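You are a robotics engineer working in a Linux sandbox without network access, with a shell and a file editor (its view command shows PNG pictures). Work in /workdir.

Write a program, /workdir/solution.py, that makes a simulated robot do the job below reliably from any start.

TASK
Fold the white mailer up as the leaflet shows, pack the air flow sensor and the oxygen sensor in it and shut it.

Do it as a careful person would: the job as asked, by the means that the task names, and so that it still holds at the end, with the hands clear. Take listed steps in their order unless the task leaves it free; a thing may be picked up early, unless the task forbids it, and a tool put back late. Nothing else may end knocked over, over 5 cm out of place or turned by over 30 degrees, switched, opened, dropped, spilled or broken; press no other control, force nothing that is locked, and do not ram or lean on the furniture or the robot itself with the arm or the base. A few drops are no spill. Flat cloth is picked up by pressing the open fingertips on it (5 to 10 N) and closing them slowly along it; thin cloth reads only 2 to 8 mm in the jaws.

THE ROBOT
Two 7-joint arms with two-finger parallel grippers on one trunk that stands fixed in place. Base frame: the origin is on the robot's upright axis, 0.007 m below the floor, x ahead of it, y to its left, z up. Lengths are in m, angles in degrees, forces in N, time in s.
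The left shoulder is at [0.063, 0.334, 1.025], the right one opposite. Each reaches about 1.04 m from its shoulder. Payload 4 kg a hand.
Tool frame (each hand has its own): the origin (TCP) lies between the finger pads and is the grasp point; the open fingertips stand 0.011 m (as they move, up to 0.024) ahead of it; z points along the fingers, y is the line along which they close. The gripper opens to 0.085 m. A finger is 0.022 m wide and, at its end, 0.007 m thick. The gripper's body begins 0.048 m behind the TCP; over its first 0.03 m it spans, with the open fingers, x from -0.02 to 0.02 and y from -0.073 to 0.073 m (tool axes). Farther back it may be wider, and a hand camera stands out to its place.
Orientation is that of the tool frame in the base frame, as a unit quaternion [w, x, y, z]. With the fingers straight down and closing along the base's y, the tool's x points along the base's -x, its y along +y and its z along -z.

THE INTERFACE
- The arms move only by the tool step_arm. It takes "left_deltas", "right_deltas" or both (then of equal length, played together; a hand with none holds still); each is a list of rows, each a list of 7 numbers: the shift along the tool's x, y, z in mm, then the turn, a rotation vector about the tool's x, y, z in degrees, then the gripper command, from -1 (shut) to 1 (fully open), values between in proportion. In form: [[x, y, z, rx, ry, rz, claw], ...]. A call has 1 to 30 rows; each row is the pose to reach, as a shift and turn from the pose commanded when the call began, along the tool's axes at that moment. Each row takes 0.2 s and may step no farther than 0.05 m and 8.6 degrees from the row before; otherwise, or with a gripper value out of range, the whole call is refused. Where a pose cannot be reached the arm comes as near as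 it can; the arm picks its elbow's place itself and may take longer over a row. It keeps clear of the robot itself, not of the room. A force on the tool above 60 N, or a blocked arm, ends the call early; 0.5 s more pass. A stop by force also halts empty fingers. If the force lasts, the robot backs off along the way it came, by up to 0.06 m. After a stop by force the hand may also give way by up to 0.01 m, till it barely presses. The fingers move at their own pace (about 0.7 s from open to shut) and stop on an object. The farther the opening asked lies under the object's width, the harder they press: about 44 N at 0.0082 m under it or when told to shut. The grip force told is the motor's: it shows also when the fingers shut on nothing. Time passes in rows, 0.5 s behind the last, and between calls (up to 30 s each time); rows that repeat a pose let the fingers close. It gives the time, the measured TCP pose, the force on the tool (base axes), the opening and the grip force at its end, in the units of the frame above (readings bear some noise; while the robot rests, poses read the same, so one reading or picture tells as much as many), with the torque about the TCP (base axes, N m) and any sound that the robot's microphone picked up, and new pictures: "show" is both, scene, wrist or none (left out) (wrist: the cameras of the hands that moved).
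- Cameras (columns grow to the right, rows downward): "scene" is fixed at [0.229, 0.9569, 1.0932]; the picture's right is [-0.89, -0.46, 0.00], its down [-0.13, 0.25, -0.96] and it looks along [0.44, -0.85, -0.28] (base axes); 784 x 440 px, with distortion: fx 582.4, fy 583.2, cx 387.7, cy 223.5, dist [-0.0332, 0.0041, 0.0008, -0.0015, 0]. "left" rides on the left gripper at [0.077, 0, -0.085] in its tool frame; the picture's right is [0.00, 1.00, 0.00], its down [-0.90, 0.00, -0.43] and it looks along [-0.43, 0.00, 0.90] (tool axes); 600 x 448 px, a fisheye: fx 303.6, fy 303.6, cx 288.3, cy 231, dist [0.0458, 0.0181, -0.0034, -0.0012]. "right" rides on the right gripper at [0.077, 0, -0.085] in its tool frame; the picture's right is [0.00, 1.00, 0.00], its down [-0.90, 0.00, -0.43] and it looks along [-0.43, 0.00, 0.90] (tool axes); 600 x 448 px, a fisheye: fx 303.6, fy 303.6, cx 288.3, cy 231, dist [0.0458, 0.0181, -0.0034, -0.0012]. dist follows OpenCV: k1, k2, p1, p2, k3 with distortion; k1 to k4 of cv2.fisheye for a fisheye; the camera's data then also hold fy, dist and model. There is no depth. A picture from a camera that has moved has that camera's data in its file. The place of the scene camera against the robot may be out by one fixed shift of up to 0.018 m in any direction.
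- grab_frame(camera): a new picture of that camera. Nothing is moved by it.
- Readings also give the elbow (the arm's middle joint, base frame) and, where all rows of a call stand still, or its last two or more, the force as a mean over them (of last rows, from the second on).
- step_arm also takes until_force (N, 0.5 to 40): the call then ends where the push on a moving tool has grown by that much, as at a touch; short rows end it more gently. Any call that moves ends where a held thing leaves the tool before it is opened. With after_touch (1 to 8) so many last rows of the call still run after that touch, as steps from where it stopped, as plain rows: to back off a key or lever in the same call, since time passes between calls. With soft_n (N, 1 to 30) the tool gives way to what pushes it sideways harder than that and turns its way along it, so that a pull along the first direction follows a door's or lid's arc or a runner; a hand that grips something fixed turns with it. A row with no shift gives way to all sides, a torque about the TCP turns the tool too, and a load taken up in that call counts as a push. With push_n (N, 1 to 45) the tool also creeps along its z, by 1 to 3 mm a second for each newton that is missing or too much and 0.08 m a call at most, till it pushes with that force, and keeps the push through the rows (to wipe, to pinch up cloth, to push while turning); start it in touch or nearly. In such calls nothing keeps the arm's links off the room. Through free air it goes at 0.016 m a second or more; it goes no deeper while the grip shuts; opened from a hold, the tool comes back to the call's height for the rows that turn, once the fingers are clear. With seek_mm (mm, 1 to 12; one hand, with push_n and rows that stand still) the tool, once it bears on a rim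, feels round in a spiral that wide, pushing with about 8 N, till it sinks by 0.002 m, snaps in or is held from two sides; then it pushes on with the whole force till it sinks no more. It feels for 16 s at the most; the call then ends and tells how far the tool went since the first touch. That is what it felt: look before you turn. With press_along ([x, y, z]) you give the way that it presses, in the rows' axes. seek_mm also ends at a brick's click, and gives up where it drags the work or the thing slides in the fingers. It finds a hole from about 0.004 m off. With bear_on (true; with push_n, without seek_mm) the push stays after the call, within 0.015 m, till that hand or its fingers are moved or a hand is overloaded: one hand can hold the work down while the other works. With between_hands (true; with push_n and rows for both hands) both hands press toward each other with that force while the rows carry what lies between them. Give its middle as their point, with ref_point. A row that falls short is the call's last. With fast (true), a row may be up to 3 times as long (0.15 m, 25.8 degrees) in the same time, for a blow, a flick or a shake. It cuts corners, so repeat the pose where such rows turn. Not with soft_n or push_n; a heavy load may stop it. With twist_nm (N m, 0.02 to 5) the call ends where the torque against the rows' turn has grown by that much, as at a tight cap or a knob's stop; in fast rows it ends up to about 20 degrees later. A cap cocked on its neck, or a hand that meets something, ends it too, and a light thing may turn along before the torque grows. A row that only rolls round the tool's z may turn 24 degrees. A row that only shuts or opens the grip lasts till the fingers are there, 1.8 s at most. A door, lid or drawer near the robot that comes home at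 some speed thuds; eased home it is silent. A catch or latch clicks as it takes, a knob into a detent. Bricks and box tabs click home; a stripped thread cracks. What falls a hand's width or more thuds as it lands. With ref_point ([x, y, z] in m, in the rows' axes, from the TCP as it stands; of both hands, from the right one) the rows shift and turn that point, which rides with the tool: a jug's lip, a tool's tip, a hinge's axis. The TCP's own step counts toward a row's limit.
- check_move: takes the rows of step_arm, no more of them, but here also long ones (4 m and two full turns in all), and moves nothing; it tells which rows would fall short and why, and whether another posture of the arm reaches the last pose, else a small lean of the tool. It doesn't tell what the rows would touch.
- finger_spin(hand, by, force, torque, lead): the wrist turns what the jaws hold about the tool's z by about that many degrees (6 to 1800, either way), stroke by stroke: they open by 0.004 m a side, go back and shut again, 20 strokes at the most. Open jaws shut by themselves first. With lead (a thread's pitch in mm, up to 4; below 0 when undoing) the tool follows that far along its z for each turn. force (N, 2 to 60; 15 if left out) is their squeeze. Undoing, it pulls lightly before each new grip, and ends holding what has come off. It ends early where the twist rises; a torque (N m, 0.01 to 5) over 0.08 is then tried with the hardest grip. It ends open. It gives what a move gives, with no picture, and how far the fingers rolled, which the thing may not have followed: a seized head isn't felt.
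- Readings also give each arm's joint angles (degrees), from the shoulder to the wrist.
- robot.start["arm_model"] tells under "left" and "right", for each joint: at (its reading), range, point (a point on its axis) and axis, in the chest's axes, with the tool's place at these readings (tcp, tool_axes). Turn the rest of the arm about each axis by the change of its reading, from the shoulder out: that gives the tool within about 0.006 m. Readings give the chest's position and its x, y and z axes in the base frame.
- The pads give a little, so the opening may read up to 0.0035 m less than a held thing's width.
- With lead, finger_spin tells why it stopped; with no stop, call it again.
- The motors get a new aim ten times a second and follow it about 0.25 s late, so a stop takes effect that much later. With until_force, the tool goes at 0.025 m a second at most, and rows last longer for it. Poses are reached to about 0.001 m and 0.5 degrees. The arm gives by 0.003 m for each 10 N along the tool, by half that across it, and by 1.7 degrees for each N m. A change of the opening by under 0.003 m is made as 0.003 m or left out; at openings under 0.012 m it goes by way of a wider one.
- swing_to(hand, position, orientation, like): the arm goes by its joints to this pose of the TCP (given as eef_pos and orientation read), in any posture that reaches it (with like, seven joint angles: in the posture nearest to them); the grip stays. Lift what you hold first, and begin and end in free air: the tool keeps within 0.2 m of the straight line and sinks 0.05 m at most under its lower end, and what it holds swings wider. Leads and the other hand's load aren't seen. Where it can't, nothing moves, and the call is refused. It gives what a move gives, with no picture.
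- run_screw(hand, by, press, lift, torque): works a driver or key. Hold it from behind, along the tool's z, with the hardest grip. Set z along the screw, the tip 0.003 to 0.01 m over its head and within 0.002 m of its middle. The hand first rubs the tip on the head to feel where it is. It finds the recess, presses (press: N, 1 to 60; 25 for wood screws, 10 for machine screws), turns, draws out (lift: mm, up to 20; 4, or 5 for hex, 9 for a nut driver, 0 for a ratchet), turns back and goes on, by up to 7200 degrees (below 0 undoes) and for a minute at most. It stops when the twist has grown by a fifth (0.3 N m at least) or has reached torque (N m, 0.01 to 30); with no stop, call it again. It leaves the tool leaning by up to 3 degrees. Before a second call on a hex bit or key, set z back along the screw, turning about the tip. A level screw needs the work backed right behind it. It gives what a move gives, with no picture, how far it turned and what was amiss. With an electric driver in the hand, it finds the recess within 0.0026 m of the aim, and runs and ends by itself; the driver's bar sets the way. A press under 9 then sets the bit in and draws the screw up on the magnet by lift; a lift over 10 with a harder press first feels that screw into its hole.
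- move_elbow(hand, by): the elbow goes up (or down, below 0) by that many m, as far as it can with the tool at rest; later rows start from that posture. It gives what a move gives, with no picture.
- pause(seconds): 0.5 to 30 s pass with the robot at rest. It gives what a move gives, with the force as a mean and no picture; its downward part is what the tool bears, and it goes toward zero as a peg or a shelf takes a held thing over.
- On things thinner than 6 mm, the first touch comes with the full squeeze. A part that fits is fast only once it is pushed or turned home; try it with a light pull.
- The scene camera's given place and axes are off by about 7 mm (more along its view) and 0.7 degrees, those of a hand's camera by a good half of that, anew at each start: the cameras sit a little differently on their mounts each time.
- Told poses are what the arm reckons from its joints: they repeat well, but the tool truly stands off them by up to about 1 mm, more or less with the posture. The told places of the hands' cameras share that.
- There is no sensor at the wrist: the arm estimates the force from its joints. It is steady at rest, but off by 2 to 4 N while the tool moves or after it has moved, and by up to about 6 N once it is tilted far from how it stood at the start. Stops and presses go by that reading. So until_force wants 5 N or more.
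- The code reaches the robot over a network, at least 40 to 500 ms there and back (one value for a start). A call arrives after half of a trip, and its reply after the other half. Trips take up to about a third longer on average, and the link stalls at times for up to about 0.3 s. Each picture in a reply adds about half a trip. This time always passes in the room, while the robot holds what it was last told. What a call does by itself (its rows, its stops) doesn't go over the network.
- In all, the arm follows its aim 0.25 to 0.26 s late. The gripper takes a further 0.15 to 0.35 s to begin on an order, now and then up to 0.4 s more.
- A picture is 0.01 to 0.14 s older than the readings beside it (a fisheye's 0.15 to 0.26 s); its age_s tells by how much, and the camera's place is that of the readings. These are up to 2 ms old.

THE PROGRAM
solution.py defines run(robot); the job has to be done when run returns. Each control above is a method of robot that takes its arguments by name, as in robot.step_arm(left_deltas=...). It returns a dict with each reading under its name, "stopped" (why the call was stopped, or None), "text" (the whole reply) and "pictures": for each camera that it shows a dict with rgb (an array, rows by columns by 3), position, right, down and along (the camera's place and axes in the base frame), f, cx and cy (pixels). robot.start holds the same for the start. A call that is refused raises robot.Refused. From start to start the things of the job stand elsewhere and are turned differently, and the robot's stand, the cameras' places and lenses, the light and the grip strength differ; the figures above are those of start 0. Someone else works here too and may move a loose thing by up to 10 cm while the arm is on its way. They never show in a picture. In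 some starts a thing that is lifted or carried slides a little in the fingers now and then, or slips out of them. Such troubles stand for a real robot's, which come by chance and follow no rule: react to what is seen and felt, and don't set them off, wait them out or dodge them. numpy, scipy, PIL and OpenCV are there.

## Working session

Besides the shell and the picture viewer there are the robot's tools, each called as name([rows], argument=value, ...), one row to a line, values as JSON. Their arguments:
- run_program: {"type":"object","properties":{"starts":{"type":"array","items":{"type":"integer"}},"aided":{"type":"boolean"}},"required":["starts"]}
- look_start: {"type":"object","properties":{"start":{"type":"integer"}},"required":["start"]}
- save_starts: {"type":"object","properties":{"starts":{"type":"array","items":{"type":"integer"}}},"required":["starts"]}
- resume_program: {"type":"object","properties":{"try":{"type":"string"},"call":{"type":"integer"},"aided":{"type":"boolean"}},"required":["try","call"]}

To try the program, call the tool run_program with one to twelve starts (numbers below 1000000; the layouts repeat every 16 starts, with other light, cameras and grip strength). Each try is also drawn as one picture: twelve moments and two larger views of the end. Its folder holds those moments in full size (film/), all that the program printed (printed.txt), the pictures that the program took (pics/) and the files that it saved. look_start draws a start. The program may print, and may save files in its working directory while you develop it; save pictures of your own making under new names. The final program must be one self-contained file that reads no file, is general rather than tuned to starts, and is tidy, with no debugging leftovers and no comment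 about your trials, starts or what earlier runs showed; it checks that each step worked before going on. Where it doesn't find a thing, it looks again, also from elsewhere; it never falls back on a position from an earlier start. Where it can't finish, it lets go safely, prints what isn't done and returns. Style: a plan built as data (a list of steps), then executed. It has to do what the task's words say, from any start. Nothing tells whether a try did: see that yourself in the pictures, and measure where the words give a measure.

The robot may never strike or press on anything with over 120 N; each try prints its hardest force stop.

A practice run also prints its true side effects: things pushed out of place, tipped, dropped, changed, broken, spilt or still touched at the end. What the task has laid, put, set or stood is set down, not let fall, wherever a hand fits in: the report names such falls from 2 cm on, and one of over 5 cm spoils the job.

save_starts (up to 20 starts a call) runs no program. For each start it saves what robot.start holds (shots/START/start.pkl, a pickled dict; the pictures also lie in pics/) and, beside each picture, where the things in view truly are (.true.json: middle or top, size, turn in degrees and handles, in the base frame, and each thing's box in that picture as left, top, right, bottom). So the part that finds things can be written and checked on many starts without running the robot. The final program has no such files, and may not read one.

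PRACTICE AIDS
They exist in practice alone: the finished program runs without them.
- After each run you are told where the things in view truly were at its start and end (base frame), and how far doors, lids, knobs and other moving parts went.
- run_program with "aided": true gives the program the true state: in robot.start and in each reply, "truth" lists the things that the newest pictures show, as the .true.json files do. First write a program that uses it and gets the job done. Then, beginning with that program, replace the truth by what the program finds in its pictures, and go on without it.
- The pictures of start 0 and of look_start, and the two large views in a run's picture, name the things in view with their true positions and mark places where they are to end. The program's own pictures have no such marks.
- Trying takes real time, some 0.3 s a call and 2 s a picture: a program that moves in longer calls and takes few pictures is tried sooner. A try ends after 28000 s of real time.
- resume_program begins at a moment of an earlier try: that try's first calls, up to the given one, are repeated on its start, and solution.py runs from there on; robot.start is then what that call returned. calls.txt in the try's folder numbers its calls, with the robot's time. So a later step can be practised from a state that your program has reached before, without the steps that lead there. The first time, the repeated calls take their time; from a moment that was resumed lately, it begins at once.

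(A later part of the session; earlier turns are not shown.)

```bash
cd /workdir; sed -n 286,314p dev/p8_job.py; cat dev/p1_motion.py
```

```text
        goal = max(goals, key=lambda pose: all(self.is_handy(hand, g.around(pose), 40) for g in (level, GRIPS[name])))
        self.carry(name, hand, grip, goal)
        self.set_down(hand, level.around(goal), grip.width + 25)
        sensors[name] = goal
        self.leave(hand)

    def set_down(self, hand, pose, opening):
        self.trail[hand] = []
        down = shift(z=0.5) @ pose
        self.arms.move(hand, (down, 0), (down, 0), speed=40)
        self.arms.move(hand, (down, 0), (down, opening), (down, opening))
        self.reach(hand, [(pose @ shift(z=-30), opening), (shift(z=65) @ pose @ shift(z=-30), opening)])

    def slide_to_edge(self):
        """Pushes the blank, stroke by stroke, till its front wall overhangs the bench."""
        shoulders = [flat(self.arms.shoulder(hand)) for hand in HANDS]
        for _ in range(16):
            self.eyes.look()
            sensors = [pose[:3, 3] for pose in self.eyes.sensors.values()]
            stroke = plan_stroke(self.eyes.mailer.pose, self.at_edge(), self.eyes.bench, sensors, shoulders)
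            if stroke is None:
                return
            track, outcome = stroke
            hand = "left" if track[1:].imag.mean() > 0 else "right"
            path = [self.poke(hand, point) for point in raised(track, self.eyes.bench.height - 0.5)]
            self.reach(hand, [(shift(z=up) @ path[0], 0) for up in (70, 12)], path)
            self.stroke(hand, [(shift(z=-10) @ path[0], 0)], until_force=5)
            sunk = self.arms.pose(hand)[2, 3] - path[0][2, 3]
            if sunk < 6:
import re
from functools import partial
from typing import NamedTuple

import cv2
import numpy as np
from scipy import ndimage, optimize
from scipy.spatial.transform import Rotation

HANDS = ("left", "right")
X, Y, Z = np.eye(3)


# ---------------------------------------------------------------- geometry (mm, degrees)

def sin(a):
    return np.sin(np.radians(a))


def cos(a):
    return np.cos(np.radians(a))


def wrap(a):
    return (a + 180.0) % 360.0 - 180.0


def heading(v):
    return float(np.degrees(np.arctan2(v[1], v[0])))


def unit(v):
    v = np.asarray(v, float)
    return v / np.linalg.norm(v, axis=-1, keepdims=True)


def frame(rot=None, at=(0, 0, 0)):
    pose = np.eye(4)
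    if rot is not None:
        pose[:3, :3] = rot
    pose[:3, 3] = at
    return pose


def shift(x=0.0, y=0.0, z=0.0):
    return frame(at=(x, y, z))


def turn(axis, angle, through=(0, 0, 0)):
    rot = Rotation.from_rotvec(np.asarray(axis, float) * angle, degrees=True).as_matrix()
    return frame(rot, np.asarray(through, float) - rot @ through)


def apply(pose, points):
    return np.asarray(points, float) @ pose[:3, :3].T + pose[:3, 3]


def inv(pose):
    return frame(pose[:3, :3].T, -pose[:3, :3].T @ pose[:3, 3])


def rotvec(pose):
    return Rotation.from_matrix(pose[:3, :3]).as_rotvec(degrees=True)


def apart(a, b):
    """The distance and the angle between two poses."""
    step = inv(a) @ b
    return float(np.linalg.norm(step[:3, 3])), float(np.linalg.norm(rotvec(step)))


def blend(a, b, share):
    step = inv(a) @ b
    return a @ shift(*step[:3, 3] * share) @ turn(rotvec(step), share)


def tip_reach(opening):
    """How far the fingertips stand ahead of the TCP."""
    return -32.4 + np.sqrt(57.5 ** 2 - (opening / 2 - 5.7) ** 2)


def upright(camera_side):
    """Fingers straight down, with the hand's camera toward that heading."""
    return turn(Z, camera_side) @ turn(X, 180)


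def leaning(camera_side, *leans):
    """An upright hand whose wrist is then leant, for each (heading, angle), toward that heading."""
    pose = upright(camera_side)
    for toward, angle in leans:
        pose = turn((-sin(toward), cos(toward), 0), angle) @ pose
    return pose


def tips_at(point, attitude, opening=0.0, spot=(0, 0, 0)):
    """The TCP pose that brings a spot of the fingers (tool axes, from between the tips) to a point."""
    return shift(*point) @ attitude @ shift(-spot[0], -spot[1], -spot[2] - tip_reach(opening))


def mirrored(pose):
    """The left hand's pose that matches a right hand's pose across the plane x = 0."""
    return np.diag([-1.0, 1, 1, 1]) @ pose @ np.diag([1.0, -1, 1, 1])


def sweep(a, b, extra_roll=0.0):
    """Poses on the straight line from a to b that tilt the shortest way and roll as they go."""
    step = inv(a) @ b
    axis = np.cross(Z, step[:3, 2])
    tilt = axis / max(np.linalg.norm(axis), 1e-9) * np.degrees(np.arccos(np.clip(step[2, 2], -1, 1)))
    roll = heading((turn(tilt, -1) @ step)[:, 0]) + extra_roll
    count = int(max(np.linalg.norm(step[:3, 3]) / 45, np.hypot(roll, np.linalg.norm(tilt)) / 8.2)) + 1
    return [a @ shift(*step[:3, 3] * s) @ turn(tilt, s) @ turn(Z, roll * s) for s in np.arange(1, count + 1) / count]


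# ---------------------------------------------------------------- the arms

class Chain:
    """One arm's kinematics, to tell beforehand whether it can follow a path."""

    def __init__(self, model, chest):
        self.zero = np.array(model["at"], float)
        self.limits = np.array(model["range"], float)
        self.points = apply(chest, np.array(model["point"]) * 1000)
        self.axes = unit(model["axis"]) @ chest[:3, :3].T
        self.tool = chest @ frame(Rotation.from_matrix(np.array(model["tool_axes"]).T).as_matrix(),
                                  np.array(model["tcp"]) * 1000)

    def forward(self, joints):
        pose, points, axes = np.eye(4), [], []
        turns = Rotation.from_rotvec(self.axes * (joints - self.zero)[:, None], degrees=True).as_matrix()
        for point, axis, rot in zip(self.points, self.axes, turns):
            points.append(apply(pose, point))
            axes.append(pose[:3, :3] @ axis)
            pose = pose @ frame(rot, point - rot @ point)
        return pose @ self.tool, np.array(points), np.array(axes)

    def solve(self, goal, joints):
        """Joint angles near the given ones that reach the goal, or None."""
        middle, half = self.limits.mean(1), np.ptp(self.limits, axis=1) / 2
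        for _ in range(15):
            pose, points, axes = self.forward(joints)
            error = np.r_[(goal[:3, 3] - pose[:3, 3]) / 300, np.radians(pose[:3, :3] @ rotvec(inv(pose) @ goal))]
            if np.linalg.norm(error) < 3e-3:
                return joints
            jacobian = np.vstack([np.cross(axes, pose[:3, 3] - points).T / 300, axes.T])
            eased = jacobian / (1 + 30 * ((joints - middle) / half) ** 40)
            step = eased.T @ np.linalg.solve(jacobian @ eased.T + 1e-4 * np.eye(6), error)
            joints = np.clip(joints + np.degrees(step) * min(1, 0.3 / np.abs(step).max()), *self.limits.T)
        return None

    def margin(self, path, joints):
        """The least room that any joint has left along the path; below 0 where it can't be followed."""
        least = np.inf
        for pose in path:
            joints = self.solve(pose, joints)
            if joints is None:
                return -1.0
            least = min(least, np.abs(joints[:, None] - self.limits).min())
        return least


class Trouble(Exception):
    """A step did not come out as it should."""


class Arms:
    """Moves the hands through absolute poses and keeps the newest readings."""

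    def __init__(self, robot):
        self.robot = robot
        self.reading = robot.start
        self.aim = {hand: self.pose(hand) for hand in HANDS}
        self.jaws = {hand: min(self.opening(hand), 85.0) for hand in HANDS}
        self.bearing = set()
        self.clicks = 0
        chest = frame(Rotation.from_matrix(np.array(robot.start["chest axes"]).T).as_matrix(),
                      np.array(robot.start["chest position"]) * 1000)
        self.chain = {hand: Chain(robot.start["arm_model"][hand], chest) for hand in HANDS}

    def call(self, control, **arguments):
        self.reading = getattr(self.robot, control)(**arguments)
        self.clicks += "click" in self.reading["text"]

    def pose(self, hand):
        w, x, y, z = self.reading[hand + "_orientation"]
        return frame(Rotation.from_quat([x, y, z, w]).as_matrix(),
                     np.array(self.reading[hand + "_eef_pos"]) * 1000)

    def opening(self, hand):
        return self.reading[hand + "_opening"] * 1000

    def force(self, hand):
        return np.array(self.reading[hand + "_contact_force"])

    def joints(self, hand):
        return np.array(self.reading[hand + "_joint angles"])

    def shoulder(self, hand):
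        return self.chain[hand].points[1]

    def balls(self, hand):
        """Balls (x, y, z, radius) that cover a hand and its forearm."""
        half = self.opening(hand) / 2
        tip = tip_reach(2 * half)
        rods = [((0, 0, -100), (0, 0, -330), 46), ((84, 0, -100), (50, 0, -150), 26), ((20, -30, -76), (20, 30, -76), 17)]
        for s in (-1, 1):
            rods += [((0, s * (half + 17), tip - 47), (0, s * 50, -80), 21), ((50, s * 25, -155), (50, 0, -155), 28)]
            for x in (-1, 1):
                rods += [((6 * x, s * (half + 4), tip - 4), (6 * x, s * (half + 6), tip - 36), 11),
                         ((12 * x, s * (half + 7), tip - 45), (12 * x, s * 13, -78), 15)]
        balls = np.vstack([np.linspace((*a, r), (*b, r), 7) for a, b, r in rods])
        balls[:, :3] = apply(self.pose(hand), balls[:, :3])
        return np.vstack([balls, np.linspace(balls[6], (*np.multiply(self.reading[hand + "_elbow"], 1000), 55), 8)])

    def rows(self, paths, speed, spin):
        """Cuts paths of equally many (pose, opening) stations into rows."""
        rows = {hand: [] for hand in paths}
        last = {hand: (self.aim[hand], self.jaws[hand]) for hand in paths}
        for stations in zip(*paths.values()):
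            goal = {hand: s if isinstance(s, tuple) else (s, last[hand][1]) for hand, s in zip(paths, stations)}
            gaps = np.array([apart(last[hand][0], goal[hand][0]) for hand in paths])
            count = max(1, int(np.ceil((gaps / (speed * 0.2, spin * 0.2)).max() - 1e-6)))
            for hand in paths:
                (a, jaw_a), (b, jaw_b) = last[hand], goal[hand]
                rows[hand] += [(blend(a, b, s), jaw_a + (jaw_b - jaw_a) * s) for s in np.arange(1, count + 1) / count]
            last = goal
        return rows

    def play(self, paths, speed=240.0, spin=42.0, escapes=3, **options):
        """Runs the hands along their paths together. Returns why it was stopped, or None.

        The robot stops whenever card slides out from between the fingers; so many such escapes are passed over.
        """
        rows = self.rows(paths, speed, spin)
        for first in range(0, len(next(iter(rows.values()))), 30):
            deltas = {}
            for hand in rows:
                steps = [(inv(self.aim[hand]) @ pose, jaw) for pose, jaw in rows[hand][first:first + 30]]
                deltas[hand + "_deltas"] = [[*map(float, step[:3, 3]), *map(float, rotvec(step)),
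                                             float(np.clip(jaw / 42.5 - 1, -1, 1))] for step, jaw in steps]
            self.call("step_arm", **deltas, **options)
            stopped = self.reading["stopped"]
            for hand in rows:
                self.aim[hand], self.jaws[hand] = rows[hand][first:first + 30][-1]
                distance, angle = apart(self.aim[hand], self.pose(hand))
                load = np.linalg.norm(self.force(hand))
                if not stopped and (distance > 10 + 0.8 * load or angle > 4 + 0.1 * load):
                    stopped = f"the {hand} hand fell short"
            if stopped:
                self.aim |= {hand: self.pose(hand) for hand in rows}
                escape = re.search(r"row (\d+).*left the tool", stopped)
                if escape and escapes:
                    rest = {hand: rows[hand][first + int(escape[1]) - 1:] for hand in rows}
                    return self.play(rest, speed, spin, escapes - 1, **options)
                return stopped
        return None

    def move(self, hand, *path, **options):
        return self.play({hand: path}, **options)

    def rest(self, seconds):
        self.call("pause", seconds=seconds)

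    def route(self, hand, stations, then=()):
        """Rows through free air that roll the way round that suits the wrist, also for the poses that follow."""
        rows = [(self.aim[hand], self.jaws[hand])]
        poses = [s[0] if isinstance(s, tuple) else s for s in (*stations, *then)]
        for k, station in enumerate(stations):
            start, jaw = rows[-1]
            ways = [sweep(start, poses[k], extra) for extra in (0, 360, -360)]
            way = ways[0]
            if apart(start, poses[k])[1] > 20:
                before = [pose for pose, _ in rows]
                after = [pose for a, b in zip(poses[k:], poses[k + 1:]) for pose in sweep(a, b)]
                way = max(ways, key=lambda w: min(self.chain[hand].margin(before + w[::2] + after, self.joints(hand)), 12)
                          - len(w) / 20)
            rows += zip(way, np.linspace(jaw, station[1] if isinstance(station, tuple) else jaw, len(way) + 1)[1:])
        return rows[1:]

    def travel(self, paths, then=(), **options):
        """Takes one hand or both through free air."""
        routes = {hand: self.route(hand, stations, then) for hand, stations in paths.items()}
        count = max(map(len, routes.values()))
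        stopped = self.play({hand: rows + rows[-1:] * (count - len(rows)) for hand, rows in routes.items()}, **options)
        if stopped:
            raise Trouble(f"a hand was held up on its way ({stopped})")

    def swing(self, hand, pose, like=None):
        x, y, z, w = Rotation.from_matrix(pose[:3, :3]).as_quat()
        options = {} if like is None else {"like": [float(a) for a in like]}
        self.call("swing_to", hand=hand, position=[float(v) / 1000 for v in pose[:3, 3]],
                  orientation=[float(v) for v in (w, x, y, z)], **options)
        self.aim[hand] = self.pose(hand)

    def set_elbow(self, hand, height):
        """Brings the elbow to about this height over the shoulder."""
        by = self.shoulder(hand)[2] + height - self.reading[hand + "_elbow"][2] * 1000
        if abs(by) > 30:
            self.call("move_elbow", hand=hand, by=float(by) / 1000)

    def give(self, hand, force):
        """How far the hand yields to a force on it."""
        pose, points, axes = self.chain[hand].forward(self.joints(hand))
        levers = np.cross(axes[:4], pose[:3, 3] - points[:4])
        return levers.T @ levers @ force / 1.23e6 + 0.33 * np.asarray(force)

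    def bear(self, hand, force):
        """Presses straight down and keeps pressing while the other hand works."""
        way = -unit(self.give(hand, Z))
        self.move(hand, self.aim[hand], self.aim[hand], push_n=float(-force * way[2]), bear_on=True,
                  press_along=[float(v) for v in way @ self.aim[hand][:3, :3]])
        self.aim[hand] = shift(*-self.give(hand, force * Z)) @ self.pose(hand)
        self.bearing.add(hand)
        self.rest(1)

    def ease(self, hand):
        """Takes the press off a hand, without dragging what it bears on."""
        if hand in self.bearing:
            self.bearing.remove(hand)
            self.move(hand, self.pose(hand), shift(z=10) @ self.pose(hand), shift(z=10) @ self.pose(hand), speed=60)
            self.aim[hand] = self.pose(hand)
```

```bash
cd /workdir; cat dev/p2*.py dev/p3*.py
```

```text
# ---------------------------------------------------------------- the mailer
# Its frame: origin in the middle of the floor panel, x to the right, y toward the lid, z up.

CARD = 1.5            # half the card's thickness
HALF_DEPTH = 51.5     # from the middle to the creases of the front and back wall
HALF_WIDTH = 83.3     # from the middle to the creases of the side walls
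HEIGHT = 58.2
RIM = 6.6             # the strip between a side's outer and inner wall
EAR_CREASE = 80.0
WING_CREASE = 72.3
LID_LENGTH = 99.6
SIDE = {"left": -1, "right": 1}


def cut_pattern():
    """Each panel's parent, a point on its crease, the crease's axis and the panel's flat outline."""
    def both(half):
        return half + [(-x, y) for x, y in reversed(half)]

    lid = HALF_DEPTH + HEIGHT
    flap = lid + LID_LENGTH
    rim = HALF_WIDTH + HEIGHT
    inner = rim + RIM
    ear = [(80, 55), (124, 55), (127.4, 58.4), (127.4, 91.6), (102.5, 106), (80, 108.2)]
    panels = {
        "floor": (None, None, None, both([(HALF_WIDTH, -HALF_DEPTH), (HALF_WIDTH, HALF_DEPTH)])),
        "front": ("floor", (0, -HALF_DEPTH, 0), -X,
                  both([(80, -HALF_DEPTH), (80, -lid), (10.5, -lid), (8.5, -103.5), (3.5, -99.5)])),
        "back": ("floor", (0, HALF_DEPTH, 0), X, both([(80, HALF_DEPTH), (80, lid)])),
        "lid": ("back", (0, lid, 0), X, both([(WING_CREASE, lid), (WING_CREASE, flap)])),
        "flap": ("lid", (0, flap, 0), X, both([(67.5, flap), (67.5, 239), (64.8, 249), (58, 257), (47, 260.7)])),
    }
    for side, s in SIDE.items():
        for name, parent, crease, outline in (
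                ("front ear", "front", EAR_CREASE, [(x, -y) for x, y in ear]),
                ("back ear", "back", EAR_CREASE, ear),
                ("outer", "floor", HALF_WIDTH, [(HALF_WIDTH, -53), (rim, -53), (rim, 53), (HALF_WIDTH, 53)]),
                ("rim", side + " outer", rim, [(rim, -49), (inner, -49), (inner, 49), (rim, 49)]),
                ("inner", side + " rim", inner, [(inner, -49), (204.2, -46), (204.2, -9.5), (206.6, -9), (206.6, 9),
                                                 (204.2, 9.5), (204.2, 46), (inner, 49)]),
                ("wing", "lid", WING_CREASE, [(WING_CREASE, 112), (83, 114.5), (94, 120.5), (108, 134.6),
                                              (121, 154.2), (121, 185.2), (WING_CREASE, 202.7)])):
            panels[f"{side} {name}"] = (parent, (s * crease, 0, 0), -s * Y, [(s * x, y) for x, y in outline])
    return panels


PANELS = cut_pattern()


def panel_pose(name, angles):
    """What carries a panel's flat outline to its place, with the creases folded by these angles."""
    parent, through, axis, _ = PANELS[name]
    if parent is None:
        return np.eye(4)
    return panel_pose(parent, angles) @ turn(axis, angles.get(name, 0.0), through)


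def chart_pattern():
    chart = np.full((800, 880), 255, np.uint8)
    for k, (*_, outline) in enumerate(PANELS.values()):
        cv2.fillPoly(chart, [np.int32(np.round(np.add(outline, (220, 125)) * 2))], k)
    return chart


CHART = chart_pattern()


def panel_at(points):
    """The number of the panel at these points of the flat blank; 255 beside it."""
    cells = np.clip((points[..., :2] + (220, 125)) * 2 + 0.5, 0, (879, 799)).astype(int)
    return CHART[cells[..., 1], cells[..., 0]]


def trace_edges(spacing=5.0):
    """Points along the panels' outlines, on both faces: panel, place, outward normal, and whether it is a cut."""
    found = []
    for k, (*_, outline) in enumerate(PANELS.values()):
        corners = np.c_[outline, np.zeros(len(outline))]
        for a, b in zip(corners, np.roll(corners, -1, 0)):
            normal = np.cross(unit(b - a), Z)
            normal *= -1 if panel_at((a + b) / 2 + 1.5 * normal) == k else 1
            count = int(np.linalg.norm(b - a) / spacing)
            found += [(k, a + (b - a) * (i + 0.5) / count + face * Z, normal)
                      for i in range(count) for face in (CARD, -CARD)]
    panel, place, normal = map(np.array, zip(*found))
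    return panel, place, normal, panel_at(place + normal) == 255


EDGE_PANEL, EDGE_PLACE, EDGE_NORMAL, EDGE_IS_CUT = trace_edges()


class Mailer:
    """The mailer's pose in the room and the angles of its creases."""

    def __init__(self, pose, angles=None):
        self.pose = pose
        self.angles = {name: 0.0 for name in PANELS} | (angles or {})
        poses = {}
        for name, (parent, through, axis, _) in PANELS.items():
            poses[name] = poses[parent] @ turn(axis, self.angles[name], through) if parent else pose
        self.panels = np.array(list(poses.values()))

    @property
    def is_flat(self):
        return not any(self.angles.values())

    def bent(self, angles):
        return Mailer(self.pose, self.angles | angles)

    def edges(self, which=slice(None)):
        """Places, outward normals and face normals of edge points."""
        poses = self.panels[EDGE_PANEL[which]]
        turned = poses[:, :3, :3] @ np.stack([EDGE_PLACE[which], EDGE_NORMAL[which]], -1)
        return turned[..., 0] + poses[:, :3, 3], turned[..., 1], poses[:, :3, 2] * np.sign(EDGE_PLACE[which, 2:])

    def first_hit(self, eye, points):
        """The share of the way from the eye to each point at which that ray first meets card."""
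        nearest = np.full(len(points), np.inf)
        for k, pose in enumerate(self.panels):
            start, rays = apply(inv(pose), eye), (points - eye) @ pose[:3, :3]
            share = (np.sign(start[2]) * CARD - start[2]) / (rays[:, 2] + 1e-9)
            hit = (share > 0) & (panel_at(start + rays * share[:, None]) == k)
            nearest[hit] = np.minimum(nearest, share)[hit]
        return nearest


# ---------------------------------------------------------------- seeing the mailer

class View:
    """A picture from a hand's camera. The mount corrects the place that is told for that camera."""

    def __init__(self, hand, picture, mount, balls):
        self.hand = hand
        self.lens = picture
        axes = np.c_[picture["right"], picture["down"], picture["along"]]
        self.pose = frame(Rotation.from_matrix(axes).as_matrix(), np.multiply(picture["position"], 1000)) @ mount
        self.colour = cv2.GaussianBlur(np.float32(picture["rgb"]), (0, 0), 0.7)
        red, _, blue = cv2.split(self.colour + 6)
        self.white = blue ** 2 / red    # even in shade, card is far bluer than wood and than its own cut edges
        self.balls = balls[np.linalg.norm(balls[:, :3] - self.eye, axis=1) > balls[:, 3] + 15]

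    @property
    def eye(self):
        return self.pose[:3, 3]

    def pixels(self, points):
        local = apply(inv(self.pose), points)
        aside = np.hypot(local[..., 0], local[..., 1]) + 1e-9
        angle = np.minimum(np.arctan2(aside, local[..., 2]), 1.6)
        scale = angle * np.polyval([*self.lens["dist"][::-1], 1], angle ** 2) / aside
        return local[..., :2] * scale[..., None] * (self.lens["f"], self.lens["fy"]) + (self.lens["cx"], self.lens["cy"])

    def read(self, image, points):
        pixels = self.pixels(points)
        return ndimage.map_coordinates(image, [pixels[..., 1], pixels[..., 0]], order=1, mode="nearest")

    def shows(self, points):
        """Whether these points lie in the picture and clear of the robot."""
        pixels, size = self.pixels(points), np.array(self.white.shape[::-1])
        rays, centres = unit(points - self.eye), self.balls[:, :3] - self.eye
        grazing = np.sqrt((centres ** 2).sum(1) - self.balls[:, 3] ** 2)
        return (((pixels > 4) & (pixels < size - 5)).all(-1) & (rays @ self.pose[:3, 2] > cos(56))
                & (rays @ centres.T < grazing).all(-1))

    def marks(self, mailer, bench, panels=range(len(PANELS))):
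        """The edge points that should show as steps from light to dark: numbers, places, and a pixel along and across."""
        place, normal, face = mailer.edges()
        ray = place - self.eye
        distance = np.linalg.norm(ray, axis=1)
        pixel = distance[:, None] / self.lens["f"]
        cut_shows = EDGE_IS_CUT & ((ray * normal).sum(1) < 0)
        along = np.cross(normal, face)
        across = unit(np.cross(along, ray))
        slant = (across * np.where(cut_shows[:, None], -face, normal)).sum(1)
        across *= np.sign(slant)[:, None] * pixel
        which = np.flatnonzero((cut_shows | ((ray * face).sum(1) < 0)) & np.isin(EDGE_PANEL, panels))
        which = which[self.shows(place[which])]
        light, here, dark = mailer.first_hit(self.eye, np.vstack([(place + k * across)[which] for k in (-2.5, 0, 3)])
                                             ).reshape(3, -1)
        wood, floor = bench.backdrop(self.eye, place[which])
        wide_cut = (cut_shows & (np.abs(slant) * 2 * CARD > 1.3 * pixel[:, 0]))[which]
        which = which[(here > 1 - 2 / distance[which]) & (np.isfinite(light) | floor) & (wide_cut | np.isinf(dark) & wood)]
        return which, place[which], (along * pixel)[which], across[which]

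    def steps(self, place, across):
        """How clearly, from 0 to 1, the picture turns from light to dark across these places."""
        light, dark = self.read(self.white, place - across), self.read(self.white, place + across)
        return np.clip((light - dark) / (light + dark + 10) * 5 - 0.3, 0, 1)

    def offsets(self, place, along, across, span):
        """How many pixels from each mark its edge is found, looking so many to each side; NaN where there is none."""
        ks = np.arange(-span - 2, span + 3.0)
        line = place[:, None] + across[:, None] * ks[:, None]
        profile = sum(self.read(self.white, line + k * along[:, None]) for k in (-1.5, 0, 1.5)) / 3
        fall = (profile[:, :-2] - profile[:, 2:]) / (profile.max(1, keepdims=True) + 5)
        before, peak, after = fall[:, :-2], fall[:, 1:-1], fall[:, 2:]
        merit = peak * ((peak >= before) & (peak > after) & (peak > 0.09)) * np.exp(-0.5 * (ks[2:-2] / span) ** 2)
        exact = ks[2:-2] + 0.5 * (after - before) / np.maximum(2 * peak - before - after, 1e-6)
        return np.where(merit.max(1) > 0, exact[np.arange(len(place)), merit.argmax(1)], np.nan)


def search_pose(views, mailer, bench, span, turns):
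    """The likeliest poses of the mailer within so many mm (x and y of the room) and degrees."""
    middle = apply(mailer.pose, (0, 50, 0))
    marks = [view.marks(mailer, bench) for view in views]
    if mailer.is_flat:
        outline = np.flatnonzero((panel_at(EDGE_PLACE + 6 * EDGE_NORMAL) == 255) & (EDGE_PLACE[:, 2] > 0))
        place, normal, _ = mailer.edges(outline)
        marks = [(outline, place, None, normal)] * len(views)

    def ranked(centre, reach, step):
        xs, ys, yaws = (c + np.arange(-(r // s), r // s + 1) * s for c, r, s in zip(centre, reach, (step, step, step / 3)))
        shifts = np.array([(x, y, 0) for x in xs for y in ys])[:, None]
        score = np.zeros((len(yaws), len(shifts)))
        for view, (_, place, _, across) in zip(views, marks):
            some = slice(None, None, len(place) // 70 + 1)
            for k, yaw in enumerate(yaws):
                spin = turn(Z, yaw, middle)
                score[k] += view.steps(apply(spin, place[some]) + shifts, 0.8 * step * unit(across[some]) @ spin[:3, :3].T).sum(1)
        score = score.reshape(len(yaws), len(xs), len(ys))
        peaks = np.argwhere(score == ndimage.maximum_filter(score, 3))
        return sorted(((score[k, i, j], (xs[i], ys[j], yaws[k])) for k, i, j in peaks), reverse=True)

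    found = [ranked(guess, (18, 18, 6), 6)[0] for _, guess in ranked((0, 0, 0), (*span, turns), 18)[:8]]
    found = [ranked(guess, (6, 6, 2), 3)[0] for _, guess in found]
    x, y, yaw = max(found)[1]
    return Mailer(shift(x, y) @ turn(Z, yaw, middle) @ mailer.pose, mailer.angles)


def carried_by(name):
    """The numbers of a panel and of all that hang on it."""
    return [list(PANELS).index(name)] + [k for child in PANELS if PANELS[child][0] == name for k in carried_by(child)]


def search_angle(views, mailer, bench, name, expected):
    """The mailer as it is, or, if the pictures bear that out better, with a crease turned and those beyond as expected."""
    def score(trial):
        total = -abs(trial.angles[name] - expected[name]) / 30
        for view in views:
            _, place, _, across = view.marks(trial, bench, carried_by(name))
            total += (view.steps(place, 1.8 * across) - 0.35).sum()
        return total

    beyond = {other: expected[other] for k, other in enumerate(PANELS) if k in carried_by(name)}
    return max([mailer] + [mailer.bent(beyond | {name: angle}) for angle in np.arange(-10, 125, 1.5)], key=score)


def fit_mailer(views, mailer, bench, slack, spans=(7, 4, 2, 2)):
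    """Lays the mailer's edges onto those in the pictures.

    slack names what may change, and by about how much: x, y, z, yaw, creases, and the hands' camera mounts.
    Returns the mailer, and for each panel how many of its marks were looked for and how many were found.
    """
    names = [name for name in slack if name not in HANDS]
    cameras = [name for name in slack if name in HANDS]
    scale = np.r_[[slack[name] for name in names], [slack[hand] * s for hand in cameras for s in (1, 1, 1, .1, .1, .1)]]
    told = [view.pose for view in views]

    def state(values):
        change = dict(zip(names, values))
        pose = shift(*(change.get(k, 0) for k in "xyz")) @ mailer.pose @ turn(Z, change.get("yaw", 0))
        for hand, error in zip(cameras, values[len(names):].reshape(-1, 6)):
            for view, place in zip(views, told):
                if view.hand == hand:
                    view.pose = place @ shift(*error[:3]) @ turn(error[3:], 1)
        return Mailer(pose, {name: angle + change.get(name, 0) for name, angle in mailer.angles.items()})

    def match(trial, span):
        """For each edge that is found, the plane through it and the eye, in the camera's axes."""
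        matches, tally = [], np.zeros((2, len(PANELS)))
        for view in views:
            which, place, along, across = view.marks(trial, bench)
            offset = view.offsets(place, along, across, span)
            ok = np.isfinite(offset)
            plane = np.cross(along, place + across * offset[:, None] - view.eye)[ok]
            matches.append((which[ok], unit(plane) @ view.pose[:3, :3]))
            tally += [np.bincount(EDGE_PANEL[w], minlength=len(PANELS)) for w in (which, which[np.abs(offset) < 1.6])]
        return matches, tally

    def misfit(values):
        trial = state(values)
        return np.concatenate([(unit(apply(inv(view.pose), trial.edges(which)[0])) * plane).sum(1) * view.lens["f"]
                               for view, (which, plane) in zip(views, matches)])

    values = np.zeros(len(scale))
    for span in spans:
        matches, _ = match(state(values), span)
        error = misfit(values)
        slope = np.array([(misfit(values + nudge) - error) / 0.01 for nudge in np.eye(len(scale)) * 0.01]).T
        step = np.zeros(len(scale))
        for width in np.geomspace(span, span / 4, 6):
            weighted = slope.T / (1 + ((error + slope @ step) / width) ** 2)
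            step = -np.linalg.solve(weighted @ slope + np.diag(scale ** -2.0), weighted @ error + values / scale ** 2)
        values = values + step
    fitted = state(values)
    return fitted, match(fitted, 2)[1]
```

```bash
cd /workdir; cat dev/p4*.py dev/p5*.py
```

```text
# ---------------------------------------------------------------- seeing the bench and the sensors

SENSOR_LOOKS = {    # stretches along a sensor: from, to, width, and how much lighter and bluer than wood
    "oxygen sensor": [(-48, -30, 12, -0.9, 0.5), (-30, -21, 18, -0.7, 0.3), (-21, -10, 25, -0.1, 0.6),
                      (-10, 24, 19, -0.2, 0.7), (-10, 24, 10, 0.3, 1), (24, 48, 21, -0.1, 1)],
    "air flow sensor": [(-46, 6, 24, -0.9, 1), (6, 14, 46, -0.9, 1), (14, 46, 32, -0.9, 1), (15, 43, 20, 0.5, 0.8)],
}
SENSOR_MIDDLE = 11.0    # above what it lies on
WOOD_RANGE = (0.6, 0.17)


def lattice(xs, ys, z):
    return np.stack([*np.meshgrid(xs, ys, indexing="ij"), np.full((len(xs), len(ys)), z)], -1)


def tones(view, points):
    """How light and how blue these points look, both as logarithms."""
    red, blue = (np.log(view.read(view.colour[..., c], points) + 6) for c in (0, 2))
    return np.stack([red, blue - red], -1)


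def in_sight(view, points, mailer):
    """Where on a lattice neither the robot nor the mailer is in the way."""
    shown, covered = view.shows(points), np.zeros(points.shape[:2], bool)
    covered[shown] = np.isfinite(mailer.first_hit(view.eye, points[shown]))
    return shown & ~ndimage.binary_dilation(covered)


class Bench:
    """The bench top: its front edge, and how much room there is round each point of it."""

    CELL = 4.0

    def __init__(self, edge):
        self.edge = edge    # a frame on the front edge, with x pointing onto the bench
        self.xs, self.ys = np.arange(150, 1100, self.CELL), np.arange(-800, 800, self.CELL)
        self.clearance = None

    @property
    def height(self):
        return self.edge[2, 3]

    def depth(self, points):
        return (np.asarray(points)[..., :2] - self.edge[:2, 3]) @ self.edge[:2, 0]

    def backdrop(self, eye, points):
        """Whether these points are seen against bare wood, and whether against the light floor of the room."""
        ground = eye + (points - eye) * ((self.height - eye[2]) / np.minimum(points[:, 2] - eye[2], -1e-6))[:, None]
        return (self.depth(ground) > 3) & (self.room(ground) > 0), self.depth(ground) < -3

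    def room(self, points):
        """The distance from the nearest thing that is not part of the job, or from the bench's far ends."""
        points = np.asarray(points)
        if self.clearance is None:
            return np.full(points.shape[:-1], np.inf)
        cells = np.clip((points[..., :2] - (self.xs[0], self.ys[0])) / self.CELL + 0.5, 0, np.subtract(self.clearance.shape, 1))
        return self.clearance[cells[..., 0].astype(int), cells[..., 1].astype(int)]

    def find_edge(self, views, mailer):
        """Takes the line with the clearest step from the light floor of the room to the wood."""
        height = mailer.pose[2, 3] - CARD
        xs, ys = np.arange(330, 620, 1.0), np.arange(-400, 401, 8.0)
        points = lattice(xs, ys, height)
        steps = 0
        for view in views:
            light, dark = (view.read(view.white, points + d * X) for d in (-3, 3))
            bare = np.isinf(mailer.first_hit(view.eye, (points - 6 * X).reshape(-1, 3))).reshape(light.shape)
            steps = steps + np.tanh(3 * (light - dark) / (light + dark + 10)) * bare * view.shows(points)
        slants = np.arange(-20, 20.1, 0.2)
        rows = np.arange(len(xs))[:, None] - np.tan(np.radians(slants))[:, None, None] * ys
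        score = ndimage.map_coordinates(steps, [rows, rows * 0 + np.arange(len(ys))], order=1).mean(2)
        k, i = np.unravel_index(score.argmax(), score.shape)
        self.edge = shift(xs[i], 0, height) @ turn(Z, slants[k])
        return score.max() > 0.25

    def tone(self, view, mailer):
        """The tones of the wood in this view."""
        points = apply(self.edge, lattice(np.arange(10, 420, 8), np.arange(-600, 600, 8), 0))
        shown = in_sight(view, points, mailer)
        return np.median(tones(view, points[shown]), axis=0) if shown.any() else np.zeros(2)

    def chart(self, views, mailer, sensors):
        """Marks as free what looks like wood from anywhere, with what the mailer and the sensors cover."""
        points = lattice(self.xs, self.ys, self.height)
        free = ndimage.binary_dilation(panel_at(apply(inv(mailer.pose), points)) < 255, iterations=4)
        for view in views:
            wooden = np.abs(cv2.blur(tones(view, points), (3, 3)) - self.tone(view, mailer)) < WOOD_RANGE
            free |= ndimage.binary_opening(wooden.all(-1) & in_sight(view, points, mailer))
        for pose in sensors:
            free |= np.linalg.norm(points - pose[:3, 3], axis=-1) < 70
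        taken = ndimage.binary_opening(~free & (self.depth(points) > 15), iterations=3)
        self.clearance = ndimage.distance_transform_edt(~taken) * self.CELL


def sensor_stencil(name, yaw, cell):
    """The tones of a sensor that lies at this yaw, the window in which they count, and a ring round that."""
    span = np.arange(-(72 // cell), 72 // cell + 1) * cell
    x, y, _ = np.moveaxis(apply(turn(Z, -yaw), lattice(span, span, 0)), -1, 0)
    stencil, outset = np.zeros((*x.shape, 2)), np.inf
    for start, end, width, *tone in SENSOR_LOOKS[name]:
        inset = np.minimum(np.minimum(x - start, end - x), width / 2 - np.abs(y))
        stencil += (tone - stencil) * np.clip(inset / (cell + 2) + 0.5, 0, 1)[..., None]
        outset = np.minimum(outset, -inset)
    return np.float32(stencil), *(np.float32(part / part.sum()) for part in (outset < 16, np.abs(outset - 18) < 6))


def match_sensor(name, view, points, mailer, wood, yaws):
    """The best matches of a sensor on a lattice, as (score, pose): tones that correlate with it, amid plain wood."""
    def total(image, weights):
        return cv2.filter2D(np.float32(image), -1, weights, borderType=cv2.BORDER_CONSTANT)

    cell = np.linalg.norm(points[1, 0] - points[0, 0])
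    shown = in_sight(view, points, mailer)
    tone = (tones(view, points) - wood) * shown[..., None]
    scores = []
    for yaw in yaws:
        stencil, window, ring = sensor_stencil(name, yaw, cell)
        score = total(shown, window) - 1 - total((np.abs(tone) > WOOD_RANGE).any(-1), ring)
        for image, model, grain in zip(np.moveaxis(tone, -1, 0), np.moveaxis(stencil, -1, 0), (0.12, 0.05)):
            model = model - (window * model).sum()
            spread = total(image ** 2, window) - total(image, window) ** 2 + grain ** 2
            score += total(image, window * model) / np.sqrt(spread * (window * model ** 2).sum()) / 2
        scores.append(score)
    best, turned = np.max(scores, axis=0), np.argmax(scores, axis=0)
    peaks = np.argwhere((best == ndimage.maximum_filter(best, int(120 / cell))) & (best > 0.42))
    return [(best[i, j], shift(*points[i, j]) @ turn(Z, yaws[turned[i, j]])) for i, j in peaks]


def find_sensors(names, views, mailer, bench):
    """The poses of those of these sensors that are seen on the bench."""
    points = lattice(np.arange(380, 1000, 5), np.arange(-750, 750, 5), bench.height + SENSOR_MIDDLE)
    offers = []
    for view in views:
        match = partial(match_sensor, view=view, mailer=mailer, wood=bench.tone(view, mailer))
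        offers += [(score * unit(view.eye - pose[:3, 3])[2] ** 0.3 - 0.3, name, pose, match)
                   for name in names for score, pose in match(name, points=points, yaws=np.arange(0, 360, 15))]
    offers = [a for a in offers if not any(b[0] > a[0] + 0.12 and apart(a[2], b[2])[0] < 50 for b in offers)]
    choices = [[a] for a in offers] + [[a, b] for a in offers for b in offers if a[1] != b[1] and apart(a[2], b[2])[0] > 50]
    found = {}
    for _, name, pose, match in max([[]] + choices, key=lambda choice: sum(score for score, *_ in choice)):
        patch = lattice(*pose[:2, 3:] + np.arange(-84, 85, 1.5), pose[2, 3])
        closer = match(name, points=patch, yaws=heading(pose[:, 0]) + np.arange(-12, 13, 1.5))
        found[name] = max(closer + [(0, pose)], key=lambda pair: pair[0])[1]
    return found


def clutter(views, mailer):
    """The area inside the box that shows sharp contrasts, as bare card does not."""
    points = apply(mailer.pose, lattice(np.arange(-66, 67, 2), np.arange(-42, 43, 2), SENSOR_MIDDLE))
    busy = False
    for view in views:
        shown = mailer.first_hit(view.eye, points.reshape(-1, 3)).reshape(points.shape[:2]) > 1
        contrast = ndimage.morphological_gradient(tones(view, points)[..., 0], 3)
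        busy |= ndimage.binary_erosion(shown, iterations=4, border_value=1) & (contrast > 0.35)
    return 4 * busy.sum()


# ---------------------------------------------------------------- hand paths
# All in the mailer's frame and for the right hand; the left hand runs their mirror images.

TIP = 5.7    # half the thickness of the shut fingers
PAD = 11.0   # half a finger's width


class Station(NamedTuple):
    """A hand's pose and opening, and the force that the card will put on it there."""

    pose: np.ndarray
    opening: float
    load: np.ndarray = np.zeros(3)

    def moved(self, x=0.0, y=0.0, z=0.0):
        return Station(shift(x, y, z) @ self.pose, self.opening)

    def carried(self, motion):
        return Station(motion @ self.pose, self.opening)

    def opened(self, opening):
        return Station(self.pose, opening)

    def loaded(self, load):
        return Station(self.pose, self.opening, np.asarray(load, float))


def spaced(start, end, step):
    return np.linspace(start, end, int(np.ceil(abs(end - start) / step)) + 1)


def finger(point, lean, spot, camera_side, opening=0.0):
    """A hand that is turned from upright by lean, with a spot of its fingers at a point.

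    The spot is given from between the tips, as it lies while the hand is upright.
    """
    return Station(shift(*point) @ lean @ tips_at(-np.asarray(spot, float), upright(camera_side), opening), opening)


def outside(name, angles, x, y):
    """A point on a panel's outer face, and that face's normal."""
    pose = panel_pose(name, angles)
    return apply(pose, (x, y, -CARD)), -pose[:3, 2]


LOOKOUT = finger((215, 0, 175), turn(Y, 55), (0, 0, 0), 180, 85)
LOW_LOOKOUT = finger((170, 0, 45), turn(Y, 76), (0, 0, 0), 180, 85)


def on_floor(x, y, lean=0.0):
    return finger((x, y, CARD), turn(X, -lean), (0, PAD * np.sign(lean), 0), 90 if lean > 0 else -90, 85)


def on_side():
    return finger((190, 0, CARD), turn(Y, 25), (PAD, 0, 0), 180, 60)


def behind_front(angle):
    """The shut fingers lie against the front wall from outside."""
    depth = np.interp(angle, (0, 50), (20, 12)) if angle < 62 else 0.0
    point, normal = outside("front", {"front": angle}, 50, -(HALF_DEPTH + HEIGHT - (0 if depth else 12)))
    wedging = np.interp(angle, (0, 50), (3, 0))
    return finger(point, turn(X, 28), (0, PAD, depth), 90).loaded(4.5 * normal - wedging * Y)


def front_pinch(angle):
    """The fingers stand astride the front wall."""
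    point = apply(panel_pose("front", {"front": angle}), (35, -(HALF_DEPTH + HEIGHT - 27), 0))
    return finger(point, turn(X, 90 - angle), (0, 0, 0), 180)


def behind_lid(angle):
    """The shut fingers reach behind the tuck flap from the side; the angle is that of the back wall."""
    lean = np.interp(angle, (12, 50), (54, 82))
    point, _ = outside("flap", {"back": angle}, 68, 232)
    return finger(point, turn(Z, np.interp(angle, (12, 70), (-12, 0))) @ turn(Y, lean),
                  (-PAD * np.clip((90 - angle) / 10, -1, 1), -TIP, 24), 180)


def behind_ear(wall, wall_angle, angle):
    """The shut fingers lie against an ear from outside, with the hand leaning out to the side."""
    way = 1 if wall == "back" else -1
    name = f"right {wall} ear"
    point, normal = outside(name, {wall: wall_angle, name: angle}, EAR_CREASE + 35, way * 86)
    swing = way * np.interp(angle, (0, 140), (8, -15))
    edge = -way * TIP * np.clip((90 - angle + way * -swing) / 10, -1, 1)
    return finger(point, turn(Z, swing) @ turn(Y, 55), (-PAD, edge, 0), 180).loaded(2 * normal)


def side_angles(total):
    """How a side's three creases share a bend."""
    over = max(total - 90, min(total * 0.45, 15))
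    rim = np.interp(over, (0, 20, 108, 160, 180), (0, 10, 96, 96, 70))
    return {"right outer": total - over, "right rim": rim, "right inner": over - rim}


def behind_side(total):
    """One finger carries a side up and over; the other comes to back the outer wall."""
    lean = np.interp(total, (90, 150, 180, 230, 250, 265, 270), (50, 35, 20, 14, -1, 6, 3))
    reach = np.interp(total, (110, 200, 230, 255), (188, 196, 197, 202))
    point, _ = outside("right inner", side_angles(total), reach, -10)
    gap = np.interp(total, (100, 150, 195), (80, 16, 1))
    opening = min(np.interp(total, (50, 110), (0, 72)), abs(HALF_WIDTH + CARD + gap - point[0]) / cos(lean))
    face = np.interp(total + lean, (170, 190), (TIP + 1, 0))
    return finger(point, turn(Y, lean), (-opening / 2 - face, 0, 0), -90, opening)


def beside_tab(height, opening):
    return finger((EAR_CREASE, -10, height), np.eye(4), (0, 0, 0), -90, opening)


def on_rim(height):
    return finger((EAR_CREASE - 1, -10, height), turn(X, 8), (0, -PAD, 0), -90)


def on_ears(opening, height, y=0.0):
    """The fingers lie across the top edges of a side's two ears, one on each."""
    return finger((83, y, height), turn(Y, 80) @ turn(X, 6), (PAD, 0, 13), 180, opening)


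def side_pinch():
    """The fingers stand astride the middle of a side."""
    return finger((EAR_CREASE, 0, 27), turn(X, 8), (0, 0, 15), -90)


def flap_pinch(angles):
    """The fingers reach in from the side, astride the tuck flap."""
    astride = finger((42, HALF_DEPTH + HEIGHT + LID_LENGTH + 25, 0), turn(Z, 12) @ turn(Y, 90), (0, 0, 0), -90)
    return astride.carried(panel_pose("flap", angles))


def behind_wing(angles, angle):
    """One finger carries a wing round to the front; the other comes to back the lid."""
    point, _ = outside("right wing", angles | {"right wing": angle}, WING_CREASE + 38, 166)
    face = np.interp(angle, (80, 100), (TIP + 1, 0))
    back, _ = outside("lid", angles, 0, 166)
    opening = max(back[1] + np.interp(angle, (110, 150), (5, 0)) - point[1] - face, 0)
    edge = np.interp(angle, (90, 180), (0, 2))
    return finger(point, turn(Y, 82), (0, -opening / 2 - face, edge), 180, opening)


def over_lid(lid, flap):
    """One finger lies on the lid and one on the tuck flap, with the crease between them."""
    angles = {"back": 90, "lid": lid, "flap": flap}
    crease = HALF_DEPTH + HEIGHT + LID_LENGTH
    on_top, _ = outside("lid", angles, 20, crease - 27)
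    on_flap, _ = outside("flap", angles, 20, crease + 27)
    span = on_top - on_flap
    lean = turn(X, heading(span[1:])) @ turn(Y, np.interp(lid, (0, 50), (76, 60)))
    return finger((on_top + on_flap) / 2, lean, (PAD, 0, 0), 180, float(np.linalg.norm(span)))


def on_lid(lid):
    """One finger presses the lid down; the other stands clear of the front wall."""
    point, _ = outside("lid", {"back": 90, "lid": lid}, 20, HALF_DEPTH + HEIGHT + LID_LENGTH - 27)
    opening = np.interp(lid, (67, 76), (40, 62))
    return finger(point, turn(X, np.interp(lid, (67, 84), (28, 0))) @ turn(Y, 60), (PAD, opening / 2, 0), 180, opening)


def on_corner():
    """The fingers press on the outer edge of a rim, clear of the lid."""
    return finger((HALF_WIDTH, 0, HEIGHT + CARD), turn(Y, 20), (4.5 - PAD, 0, 0), 0, 40)


class Grip(NamedTuple):
    """How a sensor is taken, in its own frame, and where it is laid in the mailer."""

    spot: float
    width: float
    camera_side: float
    pitch: float
    berth: np.ndarray
    roll: float = 0.0

    def around(self, sensor):
        """The hand's pose in the room for a sensor at this pose."""
        attitude = leaning(self.camera_side, (0, self.pitch), (90, self.roll))
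        height = 3 + PAD * abs(sin(self.pitch)) + (self.width / 2 + 4) * abs(sin(self.roll))
        return sensor @ tips_at((self.spot, 0, height - SENSOR_MIDDLE), attitude, self.width)


def view_over(pose):
    """Where a hand stands to look at what it is about to grip."""
    return shift(z=30) @ pose @ shift(-35, 0, -70)


# The sensors lie slantwise, since the hand has no room between the front wall and the lid to grip across the box.
GRIPS = {
    "oxygen sensor": Grip(6, 18, 180, -9, shift(-24, 2, CARD + SENSOR_MIDDLE) @ turn(Z, 51)),
    "air flow sensor": Grip(-16, 24, 0, 19, shift(28, 3, CARD + SENSOR_MIDDLE) @ turn(Z, 229)),
}
```

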